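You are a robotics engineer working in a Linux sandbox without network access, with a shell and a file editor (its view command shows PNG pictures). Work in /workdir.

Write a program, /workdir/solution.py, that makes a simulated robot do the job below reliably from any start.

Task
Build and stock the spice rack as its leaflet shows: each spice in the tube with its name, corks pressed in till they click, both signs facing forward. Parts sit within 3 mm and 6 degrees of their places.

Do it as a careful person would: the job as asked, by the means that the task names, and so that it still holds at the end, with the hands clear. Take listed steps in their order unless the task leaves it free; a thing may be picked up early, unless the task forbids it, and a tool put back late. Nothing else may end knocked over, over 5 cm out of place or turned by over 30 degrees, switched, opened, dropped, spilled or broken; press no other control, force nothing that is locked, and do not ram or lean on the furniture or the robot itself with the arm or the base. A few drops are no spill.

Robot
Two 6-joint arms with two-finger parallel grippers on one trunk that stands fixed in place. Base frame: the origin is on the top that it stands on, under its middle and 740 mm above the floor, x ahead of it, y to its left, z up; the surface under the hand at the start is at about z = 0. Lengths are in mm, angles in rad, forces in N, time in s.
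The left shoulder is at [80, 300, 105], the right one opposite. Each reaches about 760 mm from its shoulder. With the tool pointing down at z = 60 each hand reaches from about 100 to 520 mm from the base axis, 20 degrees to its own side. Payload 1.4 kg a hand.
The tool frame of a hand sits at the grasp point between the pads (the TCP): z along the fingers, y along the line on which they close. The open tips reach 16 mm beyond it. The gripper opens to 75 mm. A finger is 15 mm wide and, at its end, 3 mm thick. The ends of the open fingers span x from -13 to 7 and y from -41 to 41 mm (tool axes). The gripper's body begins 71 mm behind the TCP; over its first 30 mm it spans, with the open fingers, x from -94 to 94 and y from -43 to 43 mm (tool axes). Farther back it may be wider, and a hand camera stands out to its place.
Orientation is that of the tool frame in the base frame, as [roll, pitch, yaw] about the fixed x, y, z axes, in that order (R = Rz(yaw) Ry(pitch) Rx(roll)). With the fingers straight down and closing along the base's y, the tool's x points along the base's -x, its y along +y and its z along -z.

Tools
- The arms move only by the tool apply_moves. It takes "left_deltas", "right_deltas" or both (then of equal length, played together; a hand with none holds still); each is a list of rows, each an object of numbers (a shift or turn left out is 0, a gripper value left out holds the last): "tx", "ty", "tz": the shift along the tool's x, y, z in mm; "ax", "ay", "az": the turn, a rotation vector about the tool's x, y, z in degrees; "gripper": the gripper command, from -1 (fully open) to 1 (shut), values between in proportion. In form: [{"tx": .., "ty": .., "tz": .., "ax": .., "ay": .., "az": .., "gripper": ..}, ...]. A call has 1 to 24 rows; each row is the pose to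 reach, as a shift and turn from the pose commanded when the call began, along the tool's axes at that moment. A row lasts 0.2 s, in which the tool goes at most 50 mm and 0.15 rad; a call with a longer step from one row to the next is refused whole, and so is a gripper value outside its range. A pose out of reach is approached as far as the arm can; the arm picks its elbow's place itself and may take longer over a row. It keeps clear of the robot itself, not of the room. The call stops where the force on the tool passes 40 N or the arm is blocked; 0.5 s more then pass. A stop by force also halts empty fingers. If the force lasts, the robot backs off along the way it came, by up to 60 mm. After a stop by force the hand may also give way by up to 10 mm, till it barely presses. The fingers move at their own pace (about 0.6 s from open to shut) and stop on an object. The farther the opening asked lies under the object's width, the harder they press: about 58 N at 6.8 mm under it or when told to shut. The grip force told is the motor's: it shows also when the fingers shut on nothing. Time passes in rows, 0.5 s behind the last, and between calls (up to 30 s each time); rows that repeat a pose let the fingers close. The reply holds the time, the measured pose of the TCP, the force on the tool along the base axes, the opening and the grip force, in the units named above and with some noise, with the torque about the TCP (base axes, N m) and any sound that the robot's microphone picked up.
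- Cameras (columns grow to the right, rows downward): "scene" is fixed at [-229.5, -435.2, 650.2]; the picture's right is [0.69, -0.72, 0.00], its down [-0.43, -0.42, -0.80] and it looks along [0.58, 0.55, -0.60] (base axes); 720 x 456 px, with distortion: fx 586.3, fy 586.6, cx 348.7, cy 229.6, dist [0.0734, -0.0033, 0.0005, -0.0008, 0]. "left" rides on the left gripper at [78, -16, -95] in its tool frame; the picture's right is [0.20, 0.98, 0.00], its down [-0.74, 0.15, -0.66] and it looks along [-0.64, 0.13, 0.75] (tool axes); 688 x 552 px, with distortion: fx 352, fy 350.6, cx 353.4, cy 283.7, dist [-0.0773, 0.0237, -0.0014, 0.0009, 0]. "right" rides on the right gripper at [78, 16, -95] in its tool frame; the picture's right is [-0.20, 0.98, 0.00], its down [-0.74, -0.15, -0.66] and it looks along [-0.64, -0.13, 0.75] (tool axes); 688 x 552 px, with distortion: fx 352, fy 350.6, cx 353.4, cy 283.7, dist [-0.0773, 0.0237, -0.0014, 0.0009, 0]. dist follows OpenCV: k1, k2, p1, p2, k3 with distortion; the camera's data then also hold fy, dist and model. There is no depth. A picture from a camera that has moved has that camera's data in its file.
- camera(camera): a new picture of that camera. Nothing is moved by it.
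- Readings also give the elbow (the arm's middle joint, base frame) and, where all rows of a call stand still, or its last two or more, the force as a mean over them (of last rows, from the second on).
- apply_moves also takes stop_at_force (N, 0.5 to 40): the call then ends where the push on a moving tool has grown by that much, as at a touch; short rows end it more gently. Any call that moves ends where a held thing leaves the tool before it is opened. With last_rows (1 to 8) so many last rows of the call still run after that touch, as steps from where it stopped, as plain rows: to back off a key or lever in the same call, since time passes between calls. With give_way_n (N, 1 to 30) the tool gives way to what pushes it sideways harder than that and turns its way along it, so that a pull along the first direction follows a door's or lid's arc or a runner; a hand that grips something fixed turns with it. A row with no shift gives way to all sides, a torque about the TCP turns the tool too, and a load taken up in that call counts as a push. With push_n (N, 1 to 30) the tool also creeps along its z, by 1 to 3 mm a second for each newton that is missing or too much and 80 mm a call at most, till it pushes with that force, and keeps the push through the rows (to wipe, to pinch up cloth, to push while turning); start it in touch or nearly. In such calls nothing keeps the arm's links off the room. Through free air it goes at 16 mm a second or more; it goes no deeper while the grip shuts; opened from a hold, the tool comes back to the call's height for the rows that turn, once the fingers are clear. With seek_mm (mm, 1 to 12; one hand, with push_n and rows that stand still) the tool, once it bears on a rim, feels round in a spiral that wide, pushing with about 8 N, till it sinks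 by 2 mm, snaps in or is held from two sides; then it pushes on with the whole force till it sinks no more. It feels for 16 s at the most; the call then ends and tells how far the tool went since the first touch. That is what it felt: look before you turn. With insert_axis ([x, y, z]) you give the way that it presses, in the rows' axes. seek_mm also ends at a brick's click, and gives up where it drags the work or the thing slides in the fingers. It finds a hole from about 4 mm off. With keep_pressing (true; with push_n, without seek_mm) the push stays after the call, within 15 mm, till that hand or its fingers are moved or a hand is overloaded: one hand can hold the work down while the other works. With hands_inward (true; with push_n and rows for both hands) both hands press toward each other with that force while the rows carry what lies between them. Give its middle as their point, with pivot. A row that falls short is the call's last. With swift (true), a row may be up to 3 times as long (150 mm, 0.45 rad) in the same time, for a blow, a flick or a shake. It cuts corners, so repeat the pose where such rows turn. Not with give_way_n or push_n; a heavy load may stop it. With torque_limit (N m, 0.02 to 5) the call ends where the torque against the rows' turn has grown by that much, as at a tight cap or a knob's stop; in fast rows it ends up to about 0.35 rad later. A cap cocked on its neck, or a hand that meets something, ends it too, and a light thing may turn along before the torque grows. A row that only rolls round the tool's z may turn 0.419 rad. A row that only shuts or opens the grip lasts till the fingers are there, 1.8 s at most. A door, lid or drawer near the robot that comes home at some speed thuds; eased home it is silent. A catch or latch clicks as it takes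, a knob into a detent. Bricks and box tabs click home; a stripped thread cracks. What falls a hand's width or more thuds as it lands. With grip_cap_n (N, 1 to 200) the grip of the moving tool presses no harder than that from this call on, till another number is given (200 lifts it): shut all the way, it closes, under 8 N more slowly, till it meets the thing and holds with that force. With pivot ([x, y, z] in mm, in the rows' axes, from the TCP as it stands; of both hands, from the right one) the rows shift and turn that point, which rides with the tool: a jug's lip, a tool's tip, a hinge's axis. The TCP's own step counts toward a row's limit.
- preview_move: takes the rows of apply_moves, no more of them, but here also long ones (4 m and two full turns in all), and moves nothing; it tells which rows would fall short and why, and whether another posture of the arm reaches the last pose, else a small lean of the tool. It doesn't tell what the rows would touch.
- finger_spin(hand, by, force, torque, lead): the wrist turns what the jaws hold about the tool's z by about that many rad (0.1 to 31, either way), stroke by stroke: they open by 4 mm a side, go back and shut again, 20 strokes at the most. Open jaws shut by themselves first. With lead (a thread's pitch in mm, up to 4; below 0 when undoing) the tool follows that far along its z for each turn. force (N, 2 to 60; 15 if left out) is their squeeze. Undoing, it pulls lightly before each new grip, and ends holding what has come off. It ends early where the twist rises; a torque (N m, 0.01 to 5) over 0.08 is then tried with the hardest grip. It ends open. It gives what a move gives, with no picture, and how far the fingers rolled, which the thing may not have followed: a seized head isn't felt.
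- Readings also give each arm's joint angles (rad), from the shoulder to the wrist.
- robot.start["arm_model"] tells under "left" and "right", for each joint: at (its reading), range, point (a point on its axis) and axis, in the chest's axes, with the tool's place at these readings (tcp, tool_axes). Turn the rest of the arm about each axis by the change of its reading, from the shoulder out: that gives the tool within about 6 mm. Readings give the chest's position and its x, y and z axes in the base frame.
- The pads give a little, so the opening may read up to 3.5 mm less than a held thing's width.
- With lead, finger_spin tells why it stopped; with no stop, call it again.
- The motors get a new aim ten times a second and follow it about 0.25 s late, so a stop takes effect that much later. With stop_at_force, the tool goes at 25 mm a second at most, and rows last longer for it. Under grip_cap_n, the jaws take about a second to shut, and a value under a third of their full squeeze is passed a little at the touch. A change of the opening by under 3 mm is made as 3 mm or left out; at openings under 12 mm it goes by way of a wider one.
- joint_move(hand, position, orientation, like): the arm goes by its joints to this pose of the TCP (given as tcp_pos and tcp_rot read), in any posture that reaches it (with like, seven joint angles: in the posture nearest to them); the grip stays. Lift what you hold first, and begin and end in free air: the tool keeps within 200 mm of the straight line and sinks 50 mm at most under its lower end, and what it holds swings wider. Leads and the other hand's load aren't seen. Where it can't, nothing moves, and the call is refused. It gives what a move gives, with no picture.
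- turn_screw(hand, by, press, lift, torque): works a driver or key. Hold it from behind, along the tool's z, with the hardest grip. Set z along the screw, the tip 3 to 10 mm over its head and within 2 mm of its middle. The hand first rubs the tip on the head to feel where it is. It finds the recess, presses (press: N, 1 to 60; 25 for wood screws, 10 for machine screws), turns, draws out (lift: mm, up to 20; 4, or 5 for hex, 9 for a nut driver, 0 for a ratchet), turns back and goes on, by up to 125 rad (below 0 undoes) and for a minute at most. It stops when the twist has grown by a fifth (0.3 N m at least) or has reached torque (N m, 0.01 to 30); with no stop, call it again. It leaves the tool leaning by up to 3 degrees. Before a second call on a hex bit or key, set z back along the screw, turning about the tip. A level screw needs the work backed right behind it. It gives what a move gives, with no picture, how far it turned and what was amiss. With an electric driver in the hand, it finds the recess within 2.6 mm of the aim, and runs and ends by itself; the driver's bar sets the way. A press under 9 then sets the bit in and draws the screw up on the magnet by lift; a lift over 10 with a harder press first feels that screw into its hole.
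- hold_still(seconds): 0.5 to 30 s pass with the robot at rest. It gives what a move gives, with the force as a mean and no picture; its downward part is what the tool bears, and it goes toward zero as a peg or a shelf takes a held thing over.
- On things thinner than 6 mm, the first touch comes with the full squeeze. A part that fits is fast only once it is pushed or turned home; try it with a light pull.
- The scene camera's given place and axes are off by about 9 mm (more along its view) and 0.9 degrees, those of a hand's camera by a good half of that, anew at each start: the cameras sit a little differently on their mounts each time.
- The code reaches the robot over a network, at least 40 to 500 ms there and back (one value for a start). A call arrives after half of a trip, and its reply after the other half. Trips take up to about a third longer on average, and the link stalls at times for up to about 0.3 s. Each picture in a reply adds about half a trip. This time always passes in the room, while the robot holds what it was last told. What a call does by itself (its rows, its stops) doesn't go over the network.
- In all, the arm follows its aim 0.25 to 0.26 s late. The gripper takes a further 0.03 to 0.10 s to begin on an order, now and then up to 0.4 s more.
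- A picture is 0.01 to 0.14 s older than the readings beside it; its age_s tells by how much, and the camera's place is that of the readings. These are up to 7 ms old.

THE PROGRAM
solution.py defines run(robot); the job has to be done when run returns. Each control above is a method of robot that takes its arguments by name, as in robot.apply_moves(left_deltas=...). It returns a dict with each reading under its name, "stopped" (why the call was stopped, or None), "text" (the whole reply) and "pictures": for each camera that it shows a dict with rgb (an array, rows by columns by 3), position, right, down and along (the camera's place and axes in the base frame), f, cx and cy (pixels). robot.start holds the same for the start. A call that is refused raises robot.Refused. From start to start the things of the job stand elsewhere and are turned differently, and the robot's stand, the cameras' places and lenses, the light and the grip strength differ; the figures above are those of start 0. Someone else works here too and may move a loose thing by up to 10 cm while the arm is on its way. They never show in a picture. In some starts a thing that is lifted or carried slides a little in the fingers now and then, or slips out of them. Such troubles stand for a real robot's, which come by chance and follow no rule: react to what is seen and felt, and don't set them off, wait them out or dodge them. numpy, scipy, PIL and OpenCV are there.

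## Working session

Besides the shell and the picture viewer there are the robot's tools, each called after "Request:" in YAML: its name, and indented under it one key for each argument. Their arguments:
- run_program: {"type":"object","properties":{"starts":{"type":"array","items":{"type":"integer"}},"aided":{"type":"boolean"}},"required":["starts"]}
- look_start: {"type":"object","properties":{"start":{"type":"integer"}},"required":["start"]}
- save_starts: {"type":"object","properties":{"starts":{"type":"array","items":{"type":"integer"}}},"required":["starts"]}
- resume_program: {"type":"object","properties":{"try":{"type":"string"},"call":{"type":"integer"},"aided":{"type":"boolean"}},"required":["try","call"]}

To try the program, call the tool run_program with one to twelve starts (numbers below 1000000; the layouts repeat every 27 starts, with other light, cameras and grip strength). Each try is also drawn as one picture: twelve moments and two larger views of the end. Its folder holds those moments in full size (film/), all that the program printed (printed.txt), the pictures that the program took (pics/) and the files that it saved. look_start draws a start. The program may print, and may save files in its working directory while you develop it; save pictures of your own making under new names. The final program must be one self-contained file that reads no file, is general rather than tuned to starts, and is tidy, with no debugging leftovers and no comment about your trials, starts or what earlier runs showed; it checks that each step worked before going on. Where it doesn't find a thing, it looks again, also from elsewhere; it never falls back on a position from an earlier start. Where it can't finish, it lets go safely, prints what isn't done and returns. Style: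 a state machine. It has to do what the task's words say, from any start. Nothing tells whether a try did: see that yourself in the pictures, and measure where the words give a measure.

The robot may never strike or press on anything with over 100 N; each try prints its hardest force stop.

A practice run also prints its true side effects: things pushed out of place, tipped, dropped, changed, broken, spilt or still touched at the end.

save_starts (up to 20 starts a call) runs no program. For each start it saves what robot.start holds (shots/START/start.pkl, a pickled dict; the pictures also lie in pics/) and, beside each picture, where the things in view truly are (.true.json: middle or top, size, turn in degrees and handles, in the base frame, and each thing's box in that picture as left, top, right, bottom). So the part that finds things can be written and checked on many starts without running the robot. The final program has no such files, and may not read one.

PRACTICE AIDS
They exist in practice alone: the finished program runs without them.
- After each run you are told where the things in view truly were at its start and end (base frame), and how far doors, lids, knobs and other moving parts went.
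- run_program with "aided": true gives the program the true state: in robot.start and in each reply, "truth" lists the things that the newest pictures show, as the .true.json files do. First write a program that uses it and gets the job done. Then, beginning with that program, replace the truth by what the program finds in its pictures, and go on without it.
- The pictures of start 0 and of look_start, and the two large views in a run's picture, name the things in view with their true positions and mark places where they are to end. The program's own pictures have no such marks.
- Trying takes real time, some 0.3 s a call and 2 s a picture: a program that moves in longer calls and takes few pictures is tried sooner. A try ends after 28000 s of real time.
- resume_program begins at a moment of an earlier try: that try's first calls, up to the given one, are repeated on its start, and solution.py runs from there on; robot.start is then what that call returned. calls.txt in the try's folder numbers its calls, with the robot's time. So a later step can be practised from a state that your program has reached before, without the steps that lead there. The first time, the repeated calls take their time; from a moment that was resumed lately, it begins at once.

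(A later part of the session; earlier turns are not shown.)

```bash
cd /workdir; ls; cp -r lib lib_028; wc -l lib/*.py; ls runs | tail -30
```

```text
lib
lib_014
lib_019
lib_025
lib_old_e3
pics
runs
shots
solution.py
src
start0
tools
trace.txt
view
   220 lib/10_geometry.py
    68 lib/20_hand.py
   146 lib/30_shapes.py
   214 lib/40_vision.py
   194 lib/50_calibrate.py
   228 lib/60_parts.py
   193 lib/65_find.py
   192 lib/70_arm.py
   311 lib/75_bench.py
   411 lib/80_plan.py
   560 lib/90_job.py
  2737 total
024_start74
024_start77
024_start80
025_start63
025_start70
026_start104
026_start81
026_start82
026_start83
026_start85
026_start86
026_start87
026_start89
026_start90
026_start91
026_start93
026_start97
027_start97
028_start100
028_start102
028_start103
028_start105
028_start106
028_start112
028_start117
028_start124
028_start84
028_start94
028_start95
028_start98
```

```bash
cd /workdir; cat lib/90_job.py
```

```text
# ---------------------------------------------------------------------------------------------
# The job
# ---------------------------------------------------------------------------------------------

SURVEY_POSES = {
    "left": ((85, 280, 200, 20, -90, 35), (80, 260, 200, 15, 10, 20), (45, 330, 210, 15, 80, 15), (25, 240, 200, 15, 0, 0),
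             (45, 220, 240, 30, -100, 10), (10, 310, 240, 25, -110, 25), (-5, 300, 210, 15, -40, 15),
             (-5, 200, 210, 18, 20, -15), (-30, 220, 200, 15, -20, 0), (-25, 320, 210, 25, -110, 35),
             (-45, 240, 220, 25, -110, 15), (-55, 260, 200, 15, -10, 10), (-40, 340, 200, 20, 40, -15),
             (-65, 170, 240, 35, 110, 0)),
    "right": ((-5, 240, 200, 15, -90, -5), (5, 300, 210, 15, -30, 15), (10, 210, 200, 15, 20, -15), (35, 220, 200, 15, -10, 0),
              (30, 230, 220, 30, 90, -25), (40, 330, 220, 25, 110, -35), (60, 270, 220, 35, 110, -35),
              (55, 260, 200, 15, 10, -10), (45, 340, 200, 20, -40, 15), (65, 170, 240, 35, -110, 0))}
SEARCH_RADII = (90, 160, 300, 600)
PECKS = ((0, 0), (-1, 0), (1, 0), (-2, 0), (2, 0), (0, 1), (0, -1), (-3, 0), (3, 0), (-1, 1), (1, -1), (-1, -1), (1, 1),
         (0, 2), (0, -2))
GRIP_SPREADS = ((2.5, 0.6, 1.2, 0.5, 0.7, 0.5), (5, 0.6, 5, 0.5, 7, 0.5), (12, 0.6, 12, 0.5, 20, 0.5))
IN_PLACE = 2.8
MOST_TRIES = 9
MOST_TROUBLES = 40


class State(Enum):
    WAKE = auto()
    SURVEY = auto()
    SEARCH = auto()
    CHOOSE = auto()
    REACH = auto()
    GRASP = auto()
    REPLAN = auto()
    CARRY = auto()
    AIM = auto()
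    INSERT = auto()
    WITHDRAW = auto()
    PRESS = auto()
    BALANCE = auto()
    SET_DOWN = auto()
    REGRIP = auto()
    RELEASE = auto()
    CHECK = auto()
    INSPECT = auto()
    RECOVER = auto()
    GIVE_UP = auto()
    DONE = auto()


class Job:
    """The state machine. Each state is the method of its name, which returns the next state.

    One arm works at a time, while the other is parked. It moves part along legs; hold is the hold that it is
    making for or has, and way_back the pose to which it can draw back in a straight line. A part that is
    only put aside is to end far from the points away_from.
    """

    def __init__(self, robot):
        self.arms = [Arm(robot, hand) for hand in SIDE]
        self.bench = Bench()
        self.stage = State.WAKE
        self.part = self.wanted = self.hold = self.way_back = self.away_from = None
        self.legs = []
        self.carrying = False
        self.pecks = 0
        self.tries = Counter()
        self.searches = Counter()

    def run(self):
        state, troubles = State.WAKE, 0
        while state is not State.DONE:
            try:
                state = getattr(self, state.name.lower())()
            except Exception as trouble:
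                print(f"{state.name}: {trouble}")
                troubles += 1 if self.stage is State.CHOOSE else MOST_TROUBLES / 4
                state = State.RECOVER if troubles < MOST_TROUBLES else State.GIVE_UP

    # Getting about

    def load(self):
        return apply(inv(self.hold.grip.tool), self.part.shape.cloud) if self.carrying else None

    def way_to(self, q):
        arm, bench = self.arm, self.bench
        return route(arm, q, bench.obstacles(), self.load()) or route(arm, q, bench.things(), self.load())

    def travel(self, q, way=None):
        arm = self.arm
        way = way or self.way_to(q)
        if way is None:
            arm.shunned.append(q)
            raise Trouble(f"the {arm.hand} arm has no free way")
        self.way_back = None
        if not arm.anchored:
            arm.anchor()
        arm.follow(way)
        if np.abs(arm.q - q).max() > 6 * DEG:
            arm.barred.append(q)
            arm.anchor()
            raise Trouble(f"the {arm.hand} arm fell short")

    def use(self, arm):
        if arm is not self.arm:
            self.travel(parking(self.arm.hand))
            self.arm = arm

    def look_over(self, points, weights, count):
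        """New pictures from wherever the points can be seen best."""
        arms = [self.arm] if self.carrying else self.arms
        chosen = choose_lookouts(arms, points, weights, self.bench.obstacles(), count, self.load())
        pictures = []
        for arm, q in sorted(chosen, key=lambda option: option[0] is not self.arm):
            self.use(arm)
            if way := self.way_to(q):
                self.travel(q, way)
                pictures.append(arm.picture())
        return pictures

    def look_at(self, parts, count):
        points = np.vstack([apply(part.T, part.shape.edges[::8, :3]) for part in parts])
        return self.look_over(points, np.ones(len(points)), count)

    # Finding out where things are

    def wake(self):
        """Lifts the hands off the table, and finds how their cameras sit."""
        for arm in self.arms:
            if arm.T[2, 3] < 200:
                arm.rise()
            arm.anchor()
            for swing in (25, 0, 45):
                arm.follow([inverse(arm.hand, polar_pose(arm.hand, swing * SIDE[arm.hand], 250, 300, 65))])
                if arm.find_camera() > 0.6:
                    break
            arm.follow([parking(arm.hand)])
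        self.stage = State.SURVEY
        return State.SURVEY

    def survey(self):
        pictures = []
        for arm in self.arms:
            for numbers in SURVEY_POSES[arm.hand]:
                arm.follow([inverse(arm.hand, polar_pose(arm.hand, *numbers))])
                pictures.append(arm.picture())
            arm.follow([parking(arm.hand)])
        self.bench = Bench()
        self.bench.learn(pictures)
        self.stage = State.CHOOSE
        return State.CHOOSE

    def search(self):
        """Looks for a part, first near where it was last known to be, and each time farther afield."""
        bench, part, self.wanted = self.bench, self.wanted, None
        rounds, turn_in_round = divmod(self.searches[part], len(SEARCH_RADII))
        radius = SEARCH_RADII[turn_in_round]
        self.searches[part] += 1
        if part.last_place is None:
            weights = bench.unseen * np.exp(-(norm(TABLE_POINTS - bench.centre()) / 350) ** 2)
        else:
            weights = np.exp(-(norm((TABLE_POINTS - part.last_place)[:, :2]) / radius) ** 2)
        pictures = self.look_over(TABLE_POINTS, weights, 6)
        bench.look_for(part, pictures, radius, rounds > 0)
        print(f"{part.name}: {'not found' if part.T is None else 'found'}")
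        if part.put_in and (part.kind.drop and turn_in_round if part.T is None else bench.is_seated(part)):
            part.fitted, part.T = True, bench.seat(part)
        return State.REPLAN if self.carrying else State.CHOOSE

    # Deciding what to do next

    def choose(self):
        bench = self.bench
        if bench.base.T is not None and bench.faces_forward():
            bench.base.fitted = True
        waiting = [part for part in bench.parts if not part.fitted]
        if not waiting:
            return State.INSPECT
        due = [part for part in waiting if part.step == waiting[0].step]
        for part in waiting:
            if part.T is None and self.searches[part] < len(SEARCH_RADII) * (2 if part in due else 1):
                self.wanted = part
                return State.SEARCH
        due = [part for part in due if part.T is not None and self.tries[part] < MOST_TRIES]
        for part in sorted(due, key=lambda part: self.tries[part]):
            if self.begin(part):
                return State.REACH
        for part in due:
            self.tries[part] += 1
            if (other := self.blocker(part)) and self.begin(other, bench.ends(part)):
                return State.REACH
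        for part in due:
            if part is not bench.base and self.tries[part] > 2:
                bench.miss(part)
            elif part is not bench.base:
                part.lose()
        return State.CHOOSE if due else State.GIVE_UP

    def begin(self, part, away_from=None):
        """Plans a part's trip. Returns whether there is one."""
        self.part, self.away_from, self.legs = part, away_from, self.plan(part, away_from)
        self.tries[part] += bool(self.legs)
        return bool(self.legs)

    def plan(self, part, away_from=None, without=()):
        """The legs that take a part to its seat, or else to the table away from some points; or None."""
        bench = self.bench
        for things in (bench.obstacles(part, *without), bench.things(part, *without)):
            for _ in range(25):
                start = InHand(self.hold) if self.carrying else bench.site(part, part.T, things)
                if away_from is None:
                    legs = plan_trip(self.arms, part, start, bench.seat_site(part, things), things)
                else:
                    legs = plan_aside(self.arms, part, start, things, away_from)
                if legs is None:
                    break
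                if all(hold.allowed(hold.arm is self.arm) for leg in legs for hold in (leg.pick, leg.place) if hold.cost):
                    return legs
        return None

    def blocker(self, part):
        """A loose part that keeps this one from being taken or from being put in; or None."""
        loose = [other for other in self.bench.parts[1:]
                 if other is not part and other.T is not None and other.kind.rests and not other.fitted]
        loose.sort(key=lambda other: other.shape.distance(apply(inv(other.T), self.bench.ends(part))).min())
        return next((other for n, other in enumerate(loose[:5]) if self.plan(part, without=loose[:n + 1])), None)

    def replan(self):
        """Plans the rest of the trip for the part as it is held now."""
        self.tries[self.part] += 1 / 3
        if self.tries[self.part] > MOST_TRIES:
            return State.GIVE_UP
        self.legs = self.plan(self.part, self.away_from) or self.legs
        self.legs[0].place.grip = self.hold.grip
        return State.CARRY

    def off_plan(self):
        """Whether the part has slid in the fingers, or its place has moved, by more than the plan allows for."""
        planned = self.legs[0].place
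        slip = untwist(inv(planned.grip.tool) @ self.hold.grip.tool)
        return norm(slip[:3]) > 6 or norm(slip[3:]) > 4 * DEG or norm((planned.T - self.hold.T)[:2, 3]) > 10

    # Picking a part up

    def reach(self):
        """Brings the open hand near the part, and looks whether it is still there."""
        hold = self.hold = self.legs[0].pick
        self.use(hold.arm)
        self.arm.open_to(hold.grip.opening)
        self.travel(self.arm.angles(hold.outside()))
        self.aim_at_part((2.5, 5, 12))
        return State.GRASP

    def aim_at_part(self, reaches):
        """Moves the aim to where the part is. If it has been missed there before and found again, the fingers decide."""
        bench, part, hold = self.bench, self.part, self.hold
        T = bench.spot(self.arm.picture(), part, hold.T, reaches)
        if T is not None:
            moved = farthest_shift(part.shape, T, hold.T)
            part.T = hold.T = T
            if moved > 10:
                raise Trouble(f"the {part.name} has been moved")
        elif not bench.misses_at(hold.T):
            bench.miss(part)
            raise Trouble(f"the {part.name} isn't where it was")

    def grasp(self):
        """Puts the fingers round the part, and has a last look from there."""
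        arm, hold = self.arm, self.hold
        self.way_back = hold.outside()
        arm.slide(hold.outside())
        self.part.handled = True
        arm.slide(shifted(hold.tool(), 3 * unit(hold.back)))
        arm.settle(hold.tool(), tolerance=1.0)
        self.aim_at_part((1.5, 4))
        arm.settle(hold.tool(), tolerance=1.0)
        return self.take()

    def take(self):
        """Shuts the fingers on the part and lifts it out."""
        arm, hold, part = self.arm, self.hold, self.part
        arm.shut(part.kind.squeeze)
        if not hold.grip.fits(arm.gap):
            self.bench.miss(part)
            raise Trouble(f"the fingers missed the {part.name}")
        hold.grip = hold.grip.as_taken(inv(hold.T) @ arm.T)
        part.T = part.last_pose = None
        self.carrying, self.way_back, self.searches[part] = True, hold.tool(hold.rise), 0
        arm.slide(hold.tool(hold.rise), 0.15)
        self.look_at_grip()
        return State.CARRY

    def look_at_grip(self):
        """Makes sure that the part is in the hand, and finds how it sits there. Returns the picture."""
        arm, hold, part = self.arm, self.hold, self.part
        if not hold.grip.holds(arm.gap):
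            raise Trouble(f"the {part.name} has left the fingers")
        picture = arm.picture()
        T, fit = locate_widely(picture, part.shape, hold.part_pose(), GRIP_SPREADS, self.bench.things(), arm.T, (4, 2))
        if fit.support > 0.3:
            hold.grip = replace(hold.grip, tool=inv(T) @ arm.T)
        return picture

    # Putting it in its place

    def carry(self):
        self.hold = replace(self.legs[0].place, grip=self.hold.grip)
        if self.off_plan():
            return State.REPLAN
        self.travel(self.arm.angles(self.hold.tool(self.hold.rise)))
        self.pecks, self.arm.heard, self.part.put_in = 0, "", False
        return State.AIM if len(self.legs) == 1 and self.away_from is None and self.part.host else State.SET_DOWN

    def aim_at_seat(self):
        """Looks at the held part and at the rack together, and moves the aim to where the seat is.

        A spice is let go so high that the fingertips stay out of its tube.
        """
        bench, hold, part = self.bench, self.hold, self.part
        picture = self.look_at_grip()
        load = Thing(part.name, part.shape, hold.part_pose())
        if not bench.locate_rack(picture, hold.T[:3, 3], [load]) and not self.searches[bench.base]:
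            self.wanted, bench.base.last_place = bench.base, bench.base.middle()
            raise Trouble("the rack isn't where it was")
        seat = min(part.kind.alike(bench.seat(part)), key=lambda T: norm(T[:3, :3] - hold.T[:3, :3]).sum())
        hold.T = shifted(seat, part.kind.drop * Z)
        if part.host.shape is TUBE:
            hold.T = shifted(hold.T, bench.tube_sway(picture, part.host, [load]))
        if part.kind.drop:
            tips = apply(hold.T @ hold.grip.tool, FINGER_PIECES[0])[:, 2].min()
            hold.T = shifted(hold.T, max(0.0, apply(part.host.T, (TUBE.height + 4) * Z)[2] - tips) * Z)

    def aim(self):
        """Hovers the part over its seat. A sign is canted, so that one corner has to find the slot first."""
        arm, hold, kind = self.arm, self.hold, self.part.kind
        self.way_back = hold.tool(hold.rise)
        if self.pecks >= len(PECKS):
            arm.shunned.append(arm.angles(hold.tool()))
            raise Trouble(f"the {self.part.name} doesn't go in")
        hold.cant = hold.best_cant(kind.cant)
        for _ in range(2):
            self.aim_at_seat()
            if self.off_plan():
                self.bench.fix_rack()
                return State.REPLAN
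            hold.nudge = self.peck()
            arm.settle(hold.tool(kind.entry - kind.drop + abs(hold.cant) * kind.shape.solids[0].half[0] + 3), hold.foot())
        return State.INSERT

    def peck(self):
        """How far beside the seat to aim, after meeting its rim: across a slot, else mostly along the line of sight."""
        hold, (first, second) = self.hold, PECKS[self.pecks]
        if hold.cant:
            return np.array([self.part.kind.sweep * (second / 2 - np.sign(hold.cant)), 0.9 * first - 0.6, 0])
        ahead = unit((hold.T[:3, 3] - self.arm.calibration.camera(self.arm.q)[:3, 3]) * [1, 1, 0])
        return 1.3 * (first * ahead + second * np.cross(Z, ahead)) @ hold.T[:3, :3]

    def sink(self, height, step=10):
        """Lowers the held part, never more than a step beyond where it has got to. Returns whether it got nearly that low."""
        while True:
            aim = max(height, self.hold.height() - step)
            self.arm.ease(self.hold.tool(aim), 16)
            if self.hold.height() > aim + 4.5 or aim == height:
                return self.hold.height() < height + 5

    def insert(self):
        hold, kind = self.hold, self.part.kind
        rim = kind.entry - kind.drop
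        if hold.cant:
            self.sink(rim - 1)
            hold.nudge[0] = math.copysign(0.8 * kind.sweep, hold.cant)
            self.arm.ease(hold.tool(rim - 1))
            hold.nudge[0], hold.cant = 0.6 * hold.nudge[0], 0.0
        if self.sink(rim - 6) and hold.height() < rim - 2.5:
            self.sink(0 if kind.drop else -2)
        return State.PRESS if hold.height() < kind.doubt + 1 or self.clicked() else State.WITHDRAW

    def withdraw(self):
        self.pecks += 1
        self.arm.slide(self.hold.tool(self.hold.rise), 0.1)
        return State.AIM

    def clicked(self):
        return "snap" in self.arm.heard or "click" in self.arm.heard

    def press(self):
        """Pushes the part home, a cork till it clicks, and takes the load off again."""
        arm, hold, part = self.arm, self.hold, self.part
        for force in part.kind.pushes * (3 if part.shape is CORK else 1):
            if not self.clicked():
                with contextlib.suppress(Stopped):
                    arm.ease(arm.T, 10, 0.6, -force * Z, hold.foot())
        if part.kind.pushes:
            arm.ease(arm.T, 8, 0.6)
        if not self.clicked():
            self.aim_at_seat()
            if hold.height() > part.kind.doubt:
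                return State.WITHDRAW
        part.put_in = True
        return State.BALANCE if part.shape is HEADER else State.RELEASE

    def balance(self):
        """Leaves the tall sign resting on the front wall of its slot, which holds it only if it is all but upright.

        Its foot is pushed up to that wall and kept there by pressing down, till the fingers are open.
        """
        arm, hold = self.arm, self.hold
        hold.nudge, lean = apply(inv(hold.T), hold.part_pose()[:3, 3]) * [1, 0, 1], 0.4
        for attempts_left in range(7, -1, -1):
            standing = hold.T @ pose(None, hold.nudge)
            force = standing[:3, :3] @ [0, -0.3, -3]
            for angle, offset, share in ((-3, (0, -2, 1), 0), (-3, (0, -2, 0), 1), (lean, (0, -0.5, 0), 1)):
                arm.ease(standing @ pose(rot_x(angle * DEG), offset) @ hold.grip.tool, 10, 0.6, share * force, hold.foot())
            arm.follow([arm.q])
            arm.open_to(hold.grip.width + 2 * RELEASE_PLAY)
            arm.wait()
            picture = arm.picture()
            self.bench.locate_rack(picture, hold.T[:3, 3], [Thing("sign", HEADER, standing)])
            seat = self.bench.seat(self.part)
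            backward = apply(inv(seat) @ self.bench.locate_sign(picture, self.part, seat)[0], HEADER.middle)[1]
            if abs(backward) < 1.6 or not attempts_left:
                return State.RELEASE
            lean += 0.4 if backward > 0 else -0.25
            arm.shut(self.part.kind.squeeze)
            hold.grip = hold.grip.as_taken(inv(standing) @ arm.T)

    def set_down(self):
        """Puts the part on the table, feeling for it."""
        arm, hold = self.arm, self.hold
        self.way_back = hold.tool(hold.rise)
        self.look_at_grip()
        if self.off_plan():
            return State.REPLAN
        arm.settle(hold.tool(12), hold.foot(), 1.0)
        self.sink(-15, 6)
        arm.ease(arm.T, 8, 0.6)
        height = hold.height()
        if height > 7:
            arm.shunned.append(arm.angles(hold.tool()))
            raise Trouble(f"something is under the {self.part.name}")
        if self.legs[1:] and not self.part.kind.rests:
            return State.REGRIP
        for other in (hold, *(leg.pick for leg in self.legs[1:2])):
            other.T = shifted(other.T, height * Z)
        return State.RELEASE

    def regrip(self):
        """Takes another hold of a sign that stands on the table, between loosened fingers."""
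        arm, new = self.arm, self.legs[1].pick
        way = regrip_way(self.hold, new, self.bench.things())
        if way is None:
            raise Trouble(f"the fingers can't get round the {self.part.name}")
        self.hold, self.legs = new, self.legs[1:]
        arm.open_to(LOOSE_GAP)
        arm.follow(way, 0.2)
        arm.settle(new.tool(), tolerance=1.0)
        self.part.T = new.T
        return self.take()

    def release(self):
        arm, hold, part = self.arm, self.hold, self.part
        arm.open_to(min(OPEN, hold.grip.width + 2 * RELEASE_PLAY))
        self.carrying, part.T, self.way_back = False, hold.T, hold.outside()
        part.fitted = part.put_in
        arm.slide(hold.outside(), 0.15)
        self.legs = self.legs[1:]
        return State.REACH if self.legs else State.CHECK

    # Checking the work

    def check(self):
        """Looks whether the part is in its seat: from where the hand is, and if in doubt from elsewhere."""
        bench, part = self.bench, self.part
        for arm in self.arms:
            arm.shunned.clear()
        self.searches[bench.base] = 0
        if part is bench.base:
            part.lose()
        if not part.fitted:
            return State.CHOOSE
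        bench.fix_rack()
        doubtful = self.verify([part], [self.arm.picture()])
        print(f"{part.name}: {'not seen in place' if doubtful else 'in place'}")
        return State.CHOOSE

    def verify(self, parts, pictures):
        """Takes back a part that a closer look doesn't show in its place either. Returns those that stay in doubt.

        What is under the corks has been checked before, and stays where it is.
        """
        bench, doubtful = self.bench, []
        verdicts = bench.judge(parts, pictures)
        corked = any(cork.fitted for cork in bench.step(6))
        for part in parts:
            buried = corked and part.step < 6
            if part in verdicts and verdicts[part].miss <= IN_PLACE or buried and part not in verdicts:
                continue
            verdict = bench.judge([part], pictures + self.look_at([part], 2)).get(part)
            if verdict is None or verdict.miss <= IN_PLACE:
                continue
            if not buried and self.tries[part] < 4:
                self.tries[part] += 1
                part.fitted, part.T = False, bench.base.T @ verdict.on_base
                if verdict.miss == math.inf:
                    part.lose()
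                raise Trouble(f"the {part.name} isn't in its place")
            doubtful.append(part.name)
        return doubtful

    def inspect(self):
        """Looks the finished rack over, and takes the hand away."""
        parts = self.bench.parts
        doubtful = self.verify(parts[1:], self.look_at(parts, 3))
        self.travel(parking(self.arm.hand))
        print("The spice rack is built and stocked." + (f" Not seen in place: {', '.join(doubtful)}." if doubtful else ""))
        return State.DONE

    # When things go wrong

    def recover(self):
        """Notes whether the hand still has its part, and lets it get clear."""
        arm, part = self.arm, self.part
        if not arm.anchored:
            arm.anchor()
        if self.carrying:
            arm.shut(part.kind.squeeze)
            if not self.hold.grip.holds(arm.gap):
                self.carrying, part.T, part.last_place = False, None, self.hold.part_pose()[:3, 3]
                self.way_back = None if self.way_back is None else shifted(arm.T, self.hold.back)
        if self.way_back is not None:
            way_back, self.way_back = self.way_back, None
            if not self.carrying:
                arm.open_to(self.hold.grip.opening)
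            arm.slide(way_back, 0.15)
        return State.SEARCH if self.wanted else State.REPLAN if self.carrying else self.stage

    def put_away(self):
        self.away_from, self.legs = (), self.plan(self.part, ())
        if self.legs and self.carry() is State.SET_DOWN and self.set_down() is State.RELEASE:
            self.release()

    def let_go(self):
        """Lowers the held part till it touches something, and opens the fingers."""
        if self.carrying:
            self.hold = Hold(self.arm, self.hold.grip, self.hold.part_pose(), 1.0)
            with contextlib.suppress(Trouble):
                self.sink(-300, 8)
            self.arm.open_to(min(OPEN, self.hold.grip.width + 2 * RELEASE_PLAY))
            self.carrying = False
            self.arm.slide(self.arm.T @ pose(None, -40 * Z))

    def give_up(self):
        steps = (self.put_away, self.let_go) if self.carrying else ()
        for step in (*steps, lambda: self.travel(parking(self.arm.hand))):
                step()
        print("Not done: " + (", ".join(part.name for part in self.bench.parts if not part.fitted) or "the last look"))
        return State.DONE


def run(robot):
    Job(robot).run()
```

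```bash
cd /workdir; cat lib/75_bench.py
```

```text
# ---------------------------------------------------------------------------------------------
# The bench and what is on it
# ---------------------------------------------------------------------------------------------

TABLE_LOW, TABLE_HIGH = (-20, -480), (680, 800)
TABLE_POINTS = grid(*(np.arange(a + 15, b, 25) for a, b in zip(TABLE_LOW, TABLE_HIGH)), [15])
LABEL = grid(np.arange(-18, 19, 6), [-46.5], [6, 8, 14, 16])
HALF_TURN = pose(rot_z(math.pi))
SIGN_SPREAD = np.array([1, 0.4, 0.7, 0.5 * DEG, 0.4 * DEG, 0.4 * DEG])
SIGN_LEANS = np.linspace(-4.5, 4.5, 11) * DEG
RACK_SPREADS = ((2.5, 2.5, 1.5, 0.3, 0.3, 0.4), (7, 7, 2, 0.3, 0.3, 2))


def assembly(placed):
    """One shape out of several, each given with its place."""
    solids = [Solid(s.centre + at, s.half, s.round) for shape, at in placed for s in shape.solids]
    return Shape(solids, [shape.edges + np.r_[at, 0, 0, 0] for shape, at in placed])


def level_spreads(shape, T, reaches):
    """The spreads for a thing that rests on the level, within about each of the reaches of a pose."""
    turning = 0 if shape.round and stands_upright(T) else 1 / shape.radius / DEG
    return [(reach, reach, min(reach, 2.5), 0.5, 0.5, reach * turning) for reach in reaches]


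def farthest_shift(shape, A, B):
    return norm(apply(A, shape.cloud) - apply(B, shape.cloud)).max()


@dataclass
class Verdict:
    miss: float
    on_base: np.ndarray


class Bench:
    """What is known about the things on the table. The pose of a thing that hasn't been found is None.

    An arm sees the rack a little differently from each posture. The poses of the rack's parts follow the
    latest look, while rack is the level pose of the base that every look starts from.
    """

    def __init__(self):
        self.parts = kit()
        self.base, self.rail = self.step(1) + self.step(3)
        self.stands = stands()
        self.scenery = list(fixtures())
        self.clutter = []
        self.rack = None
        self.unseen = np.ones(len(TABLE_POINTS))
        self.empty_places = []

    def step(self, number):
        return [part for part in self.parts if part.step == number]

    def things(self, *but):
        return [thing for thing in (*self.parts, *self.stands, *self.scenery) if thing.T is not None and thing not in but]

    def obstacles(self, *but):
        """The things, and what is better kept clear of as well: clutter, a lost part's last pose, the tall sign's sway."""
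        parts = [part for part in self.parts if part not in but]
        ghosts = [Thing(part.name, part.shape, part.last_pose) for part in parts if part.T is None and part.last_pose is not None]
        halos = [Thing(part.name, HEADER_HALO, part.T) for part in parts if part.T is not None and part.shape is HEADER]
        return self.things(*but) + self.clutter + ghosts + halos

    def seat(self, part):
        return self.base.T @ part.seat

    def is_seated(self, part):
        return norm((part.T - self.seat(part))[:3, 3]) < 3

    def ends(self, part):
        """Where a part is, and where it has to go."""
        return np.array([part.middle(), apply(self.rack @ part.seat, part.shape.middle)])

    def centre(self):
        """The middle of the work."""
        return np.mean([300 * X] + [part.middle() for part in self.parts if part.T is not None], 0)

    def over_seat(self, part, point):
        return bool(part.host and part.host.fitted) and point is not None and norm((point - self.seat(part)[:3, 3])[:2]) < 20

    def frame(self):
        """The wooden parts of the rack, as far as it is built."""
        return [part for part in self.parts if part is self.base or part.fitted and part.step <= 3]

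    def outline(self, holder, landmarks=()):
        """The shape by which the rack or a stand is known."""
        if holder is self.base:
            return assembly([(part.shape, part.seat[:3, 3]) for part in (*self.frame(), *landmarks)])
        flat = [(part.shape, at) for step, places in holder.places.items() for part, at in zip(self.step(step), places)
                if not (part.fitted or part.shape.round)]
        return assembly([(holder.shape, ORIGIN), *flat])

    def contents(self, holder):
        """The parts that are in the rack or in a stand."""
        if holder is self.base:
            return [part for part in self.parts[1:] if part.fitted]
        return [part for part in self.parts if part.T is not None and holder.holds(part.T)]

    def move(self, holder, T):
        """Takes it that the rack or a stand is at a pose, with all that is in it."""
        for part in self.contents(holder):
            part.T = T @ (part.seat if part.fitted else inv(holder.T) @ part.T)
        holder.T = T

    def fix_rack(self):
        """Lets later looks start from where the rack was seen last."""
        T = self.base.T
        self.rack = pose(rot_z(math.atan2(T[1, 0], T[0, 0])), T[:3, 3] * [1, 1, 0])
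        self.move(self.base, self.rack)

    # Finding things anywhere

    def learn(self, pictures):
        """Calibrates the arms from pictures of the whole table, and finds what stands on it."""
        bundle = Bundle(pictures)
        bundle.solve((30, 20, 10, 6, 3, 2, 1, 0.7))
        bundle.mark_table()
        bundle.solve((3, 1.5, 0.7))
        overview = Overview(pictures, TABLE_LOW, TABLE_HIGH)
        self.find_holders(overview, 0.3)
        self.find(self.rail, overview, 0.3)
        flat = [thing for thing in (self.base, self.rail, *self.stands) if thing.T is not None]
        bundle.solve((3, 3, 2, 2, 1.5, 1, 1, 0.7, 0.7, 0.7), flat)
        overview = Overview(pictures, TABLE_LOW, TABLE_HIGH)
        self.find_holders(overview)
        for step in (7.5, 2, 7, 5):
            self.find(self.step(step)[0], overview)
        self.scenery += find_leaflets(bundle.points[bundle.sure()], self.things())
        for step in (3, 4, 6):
            self.find(self.step(step)[0], overview)
        self.map_clutter(overview)
        self.note_seen(pictures)

    def look_for(self, part, pictures, radius, keen):
        """Looks for a part within a radius of where it was. A keen look asks less of a likeness."""
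        overview = Overview(pictures, TABLE_LOW, TABLE_HIGH)
        self.note_seen(pictures)
        self.find_holders(overview, 0.3 if keen else 0.4)
        if part.last_place is not None and part is not self.base:
            low, high = (part.last_place[:2] + side * (radius + 60 + part.shape.radius) for side in (-1, 1))
            overview = Overview(pictures, np.maximum(low, TABLE_LOW), np.minimum(high, TABLE_HIGH))
        if part is not self.base:
            self.find(part, overview, 0.35 if keen else 0.45)

    def note_seen(self, pictures):
        for picture in pictures:
            self.unseen *= 1 - 0.5 * view_worth(picture, TABLE_POINTS, self.obstacles())
        for thing in self.things():
            self.unseen[thing.shape.distance(apply(inv(thing.T), TABLE_POINTS)) < 10] = 0

    def find_holders(self, overview, least=0.4):
        """Finds the rack and the stands. One that has been seen before can't have gone far."""
        for holder in (self.base, *self.stands):
            shape, others = self.outline(holder), self.things(holder, *self.contents(holder))
            needed = least
            if holder.T is not None:
                there = examine(overview.pictures, shape, holder.T, others)
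                if there.support > 0.5:
                    self.move(holder, there.T)
                if there.support > 0.5 or not there.in_view:
                    continue
                needed = max(least, there.support + 0.1)
            found = overview.matches(from_above(shape, STANDING), 2 if holder is self.base else 1, 3, others)
            seen = [(score, examine(overview.pictures, shape, T, others, rise=1.5)) for score, T in found
                    if holder.T is None or norm(T[:3, 3] - holder.T[:3, 3]) < 200]
            seen = [(score * sighting.support, sighting.T) for score, sighting in seen if sighting.support > needed]
            if seen:
                T = max(seen, key=lambda pair: pair[0])[1]
                self.move(holder, self.turned_right(T, overview.pictures) if holder is self.base else T)
        if self.base.T is not None:
            self.fix_rack()

    def turned_right(self, T, pictures):
        """Of the two like poses of the base, the one that has the labels in front. The middle label is blue."""
        if self.base.fitted:
            return max(T, T @ HALF_TURN, key=lambda T: T[:3, 0] @ self.rack[:3, 0])
        near = min(T, T @ HALF_TURN, key=lambda T: apply(T, LABEL)[:, 0].mean())
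        blue = [tint_at(pictures, BASE, near, self.things(self.base), LABEL + x * X)[1] for x in (0, SOCKET_X[0])]
        return near if blue[0] - blue[1] > 0.35 else near @ HALF_TURN

    def faces_forward(self):
        return self.base.T[0, 1] > 0

    def find(self, part, overview, least=0.45):
        """Looks for a part, and for the lost ones of its step: in the stands, in its seat, then on the table."""
        lost = [other for other in self.step(part.step) if other.T is None]
        kinds, others = list(dict.fromkeys(other.kind for other in lost)), self.things()

        def likely(kind, places, *reaches):
            seen = (examine(overview.pictures, kind.shape, T, others, *reaches) for T in places)
            seen = (replace(s, support=s.support + max(other.expects(s) for other in lost)) for s in seen)
            return [s for s in seen if s.support > least and self.misses_at(s.T) < 2
                    and min(norm(s.tint - other.tint) for other in lost) < kind.tint_play]

        places = [stand.T @ pose(None, at) for stand in self.stands if stand.T is not None for at in stand.places.get(part.step, ())]
        places = [T for T in places if all(norm((T - other.T)[:3, 3]) > 10 for other in others)]
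        seen = [s for kind in kinds for s in likely(kind, places, 1.5)]
        if part in lost and (part.put_in or self.over_seat(part, part.last_place)) and not part.kind.drop:
            seen += [s for s in likely(part.kind, [self.seat(part)], 1.5, 4) if s.support > (0.55 if part.put_in else 0.63)]
        for kind in kinds if len(distinct(seen)) < len(lost) or part.kind is TUBE_KIND else ():
            for rest in kind.rests if part.handled or least < 0.4 else kind.rests[:1]:
                turns = 999 if kind.shape.round and stands_upright(rest) else 2 if kind.reversible or kind.turns == 2 else 1
                seen += likely(kind, [T @ rest for _, T in overview.matches(from_above(kind.shape, rest), turns, 12, others)])
        self.assign(lost, distinct(seen)[:len(lost)])

    def miss(self, part):
        """Notes that a part isn't where it was taken to be."""
        self.empty_places.append(part.T[:3, 3])
        part.lose()

    def misses_at(self, T):
        return sum(norm(T[:3, 3] - place) < 15 for place in self.empty_places)

    def assign(self, parts, sightings):
        """Gives each sighting to the part whose tint it has."""
        choices = itertools.permutations(parts, len(sightings))
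        best = min(choices, key=lambda chosen: sum(norm(part.tint - seen.tint) ** 2 for part, seen in zip(chosen, sightings)))
        for part, seen in zip(best, sightings):
            part.T = seen.T

    def map_clutter(self, overview):
        heights = np.maximum(overview.heights(), 18 * overview.coloured())
        for thing in self.things():
            level = heights if thing.name == "leaflet" else np.minimum(heights, thing.middle()[2])
            margin = 45 if thing.name == "arm foot" else 20
            heights[thing.shape.distance(apply(inv(thing.T), np.dstack([overview.xy, level]))) < margin] = 0
        patches, _ = ndimage.label(heights)
        heights[np.bincount(patches.ravel())[patches] < 45] = 0
        self.clutter = [Thing("clutter", Clutter(overview.low, heights), np.eye(4))]

    # Looking closely

    def spot(self, picture, part, T, reaches):
        """The pose of a part that should be within about the reaches of T, or None if it isn't."""
        for holder in (self.base, *self.stands) if part.kind.cant else ():
            if holder.holds(T):
                return self.spot_sign(picture, part, holder, apply(inv(holder.T), T[:3, 3]))
        found, fit = locate_widely(picture, part.shape, T, level_spreads(part.shape, T, reaches), self.things(part),
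                                   pose(None, apply(T, part.shape.middle)))
        if fit.count < 25:
            return T
        return found if fit.support > part.kind.likeness and abs(found[2, 3] - T[2, 3]) < 10 else None

    def spot_sign(self, picture, sign, holder, foot):
        """A sign shows too little of itself from the side, so it is found by the block that it stands in."""
        held = self.locate_holder(picture, holder, apply(holder.T, foot), RACK_SPREADS[:1])
        upright = holder.T @ pose(None, foot)
        found, fit = self.locate_sign(picture, sign, upright)
        return found if fit.count >= 25 and fit.support > 0.45 else upright if held else None

    def locate_sign(self, picture, sign, T):
        """Fits a sign that stands in a slot at that pose, but for its lean."""
        fits = (locate([picture], sign.shape, T @ pose(rot_x(lean)), SIGN_SPREAD, self.things(sign)) for lean in SIGN_LEANS)
        return max(fits, key=lambda found: found[1].support * min(found[1].count, 50))

    def locate_holder(self, picture, holder, near, spreads, others=(), landmarks=()):
        """Fits the rack or a stand, most closely around a point. Returns False if the picture shows that it is gone."""
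        own = self.frame() if holder is self.base else [holder, *(part for part in self.contents(holder) if not part.shape.round)]
        others = [*self.things(*own, *landmarks), *others]
        T, fit = locate_widely(picture, self.outline(holder, landmarks), holder.T, spreads, others, pose(None, near))
        if fit.support > 0.4:
            self.move(holder, T)
        return fit.support > 0.4 or fit.count < 60

    def locate_rack(self, picture, near, others=()):
        """Fits the rack. Once it is stocked, its corks serve as landmarks where little of its frame is in view."""
        self.move(self.base, self.rack)
        corks = self.step(6)
        shown = visible_edges(picture, self.outline(self.base), self.rack, [*self.things(*self.frame()), *others])
        landmarks = corks if len(shown) < 100 and all(cork.fitted for cork in corks) else ()
        return self.locate_holder(picture, self.base, near, RACK_SPREADS, others, landmarks)

    def tube_sway(self, picture, tube, others):
        """How far the mouth of a tube in the rack is off its place."""
        spread = np.array([0.5, 0.5, 0.2, 0.8 * DEG, 0.8 * DEG, 0])
        T, fit = locate([picture], TUBE, tube.T, spread, [*self.things(tube), *others], (4, 2))
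        return (apply(T, TUBE.height * Z) - apply(tube.T, TUBE.height * Z)) * [1, 1, 0] * (fit.support > 0.3)

    def judge(self, parts, pictures):
        """For each fitted part that the pictures show: how far it is off its seat at best, and its pose on the base."""
        verdicts = {}
        for picture in pictures:
            self.locate_rack(picture, np.mean([part.middle() for part in parts], 0))
            for part in parts:
                loose = bool(part.kind.drop)
                spread = (3, 3, 1.5, 3, 3, 0) if loose else (1, 1, 2.5, 2.5, 1.5, 0)
                T, fit = (self.locate_sign(picture, part, part.T) if part.kind.cant
                          else locate_widely(picture, part.shape, part.T, [spread], self.things(part), part.T))
                miss = 0.0 if loose else norm(apply(T, part.shape.middle) - part.middle())
                there = fit.support > (0.25 if loose else 0.38 if part.kind.cant else 0.47)
                if fit.count >= (15 if loose else 35):
                    verdict = Verdict(miss if there else math.inf, inv(self.base.T) @ T)
                    verdicts[part] = min(verdict, verdicts.get(part, verdict), key=lambda verdict: verdict.miss)
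        return verdicts

    def site(self, part, T, things, rise=None):
        """The site of a part at a pose. The fingers may come close to the tube that it goes into."""
        if self.over_seat(part, T[:3, 3]) and part.host.shape is TUBE:
            things = [thing for thing in things if thing is not part.host]
        return Site(part, T, things, rise)

    def seat_site(self, part, things):
        """Where a part has to go. For the base that is where it lay, but turned to face forward."""
        kind = part.kind
        if part is self.base:
            return Site(part, max(self.rack, self.rack @ HALF_TURN, key=lambda T: T[0, 1]), things, 20)
        return self.site(part, shifted(self.seat(part), kind.drop * Z), things, kind.entry - kind.drop + HOVER)
```

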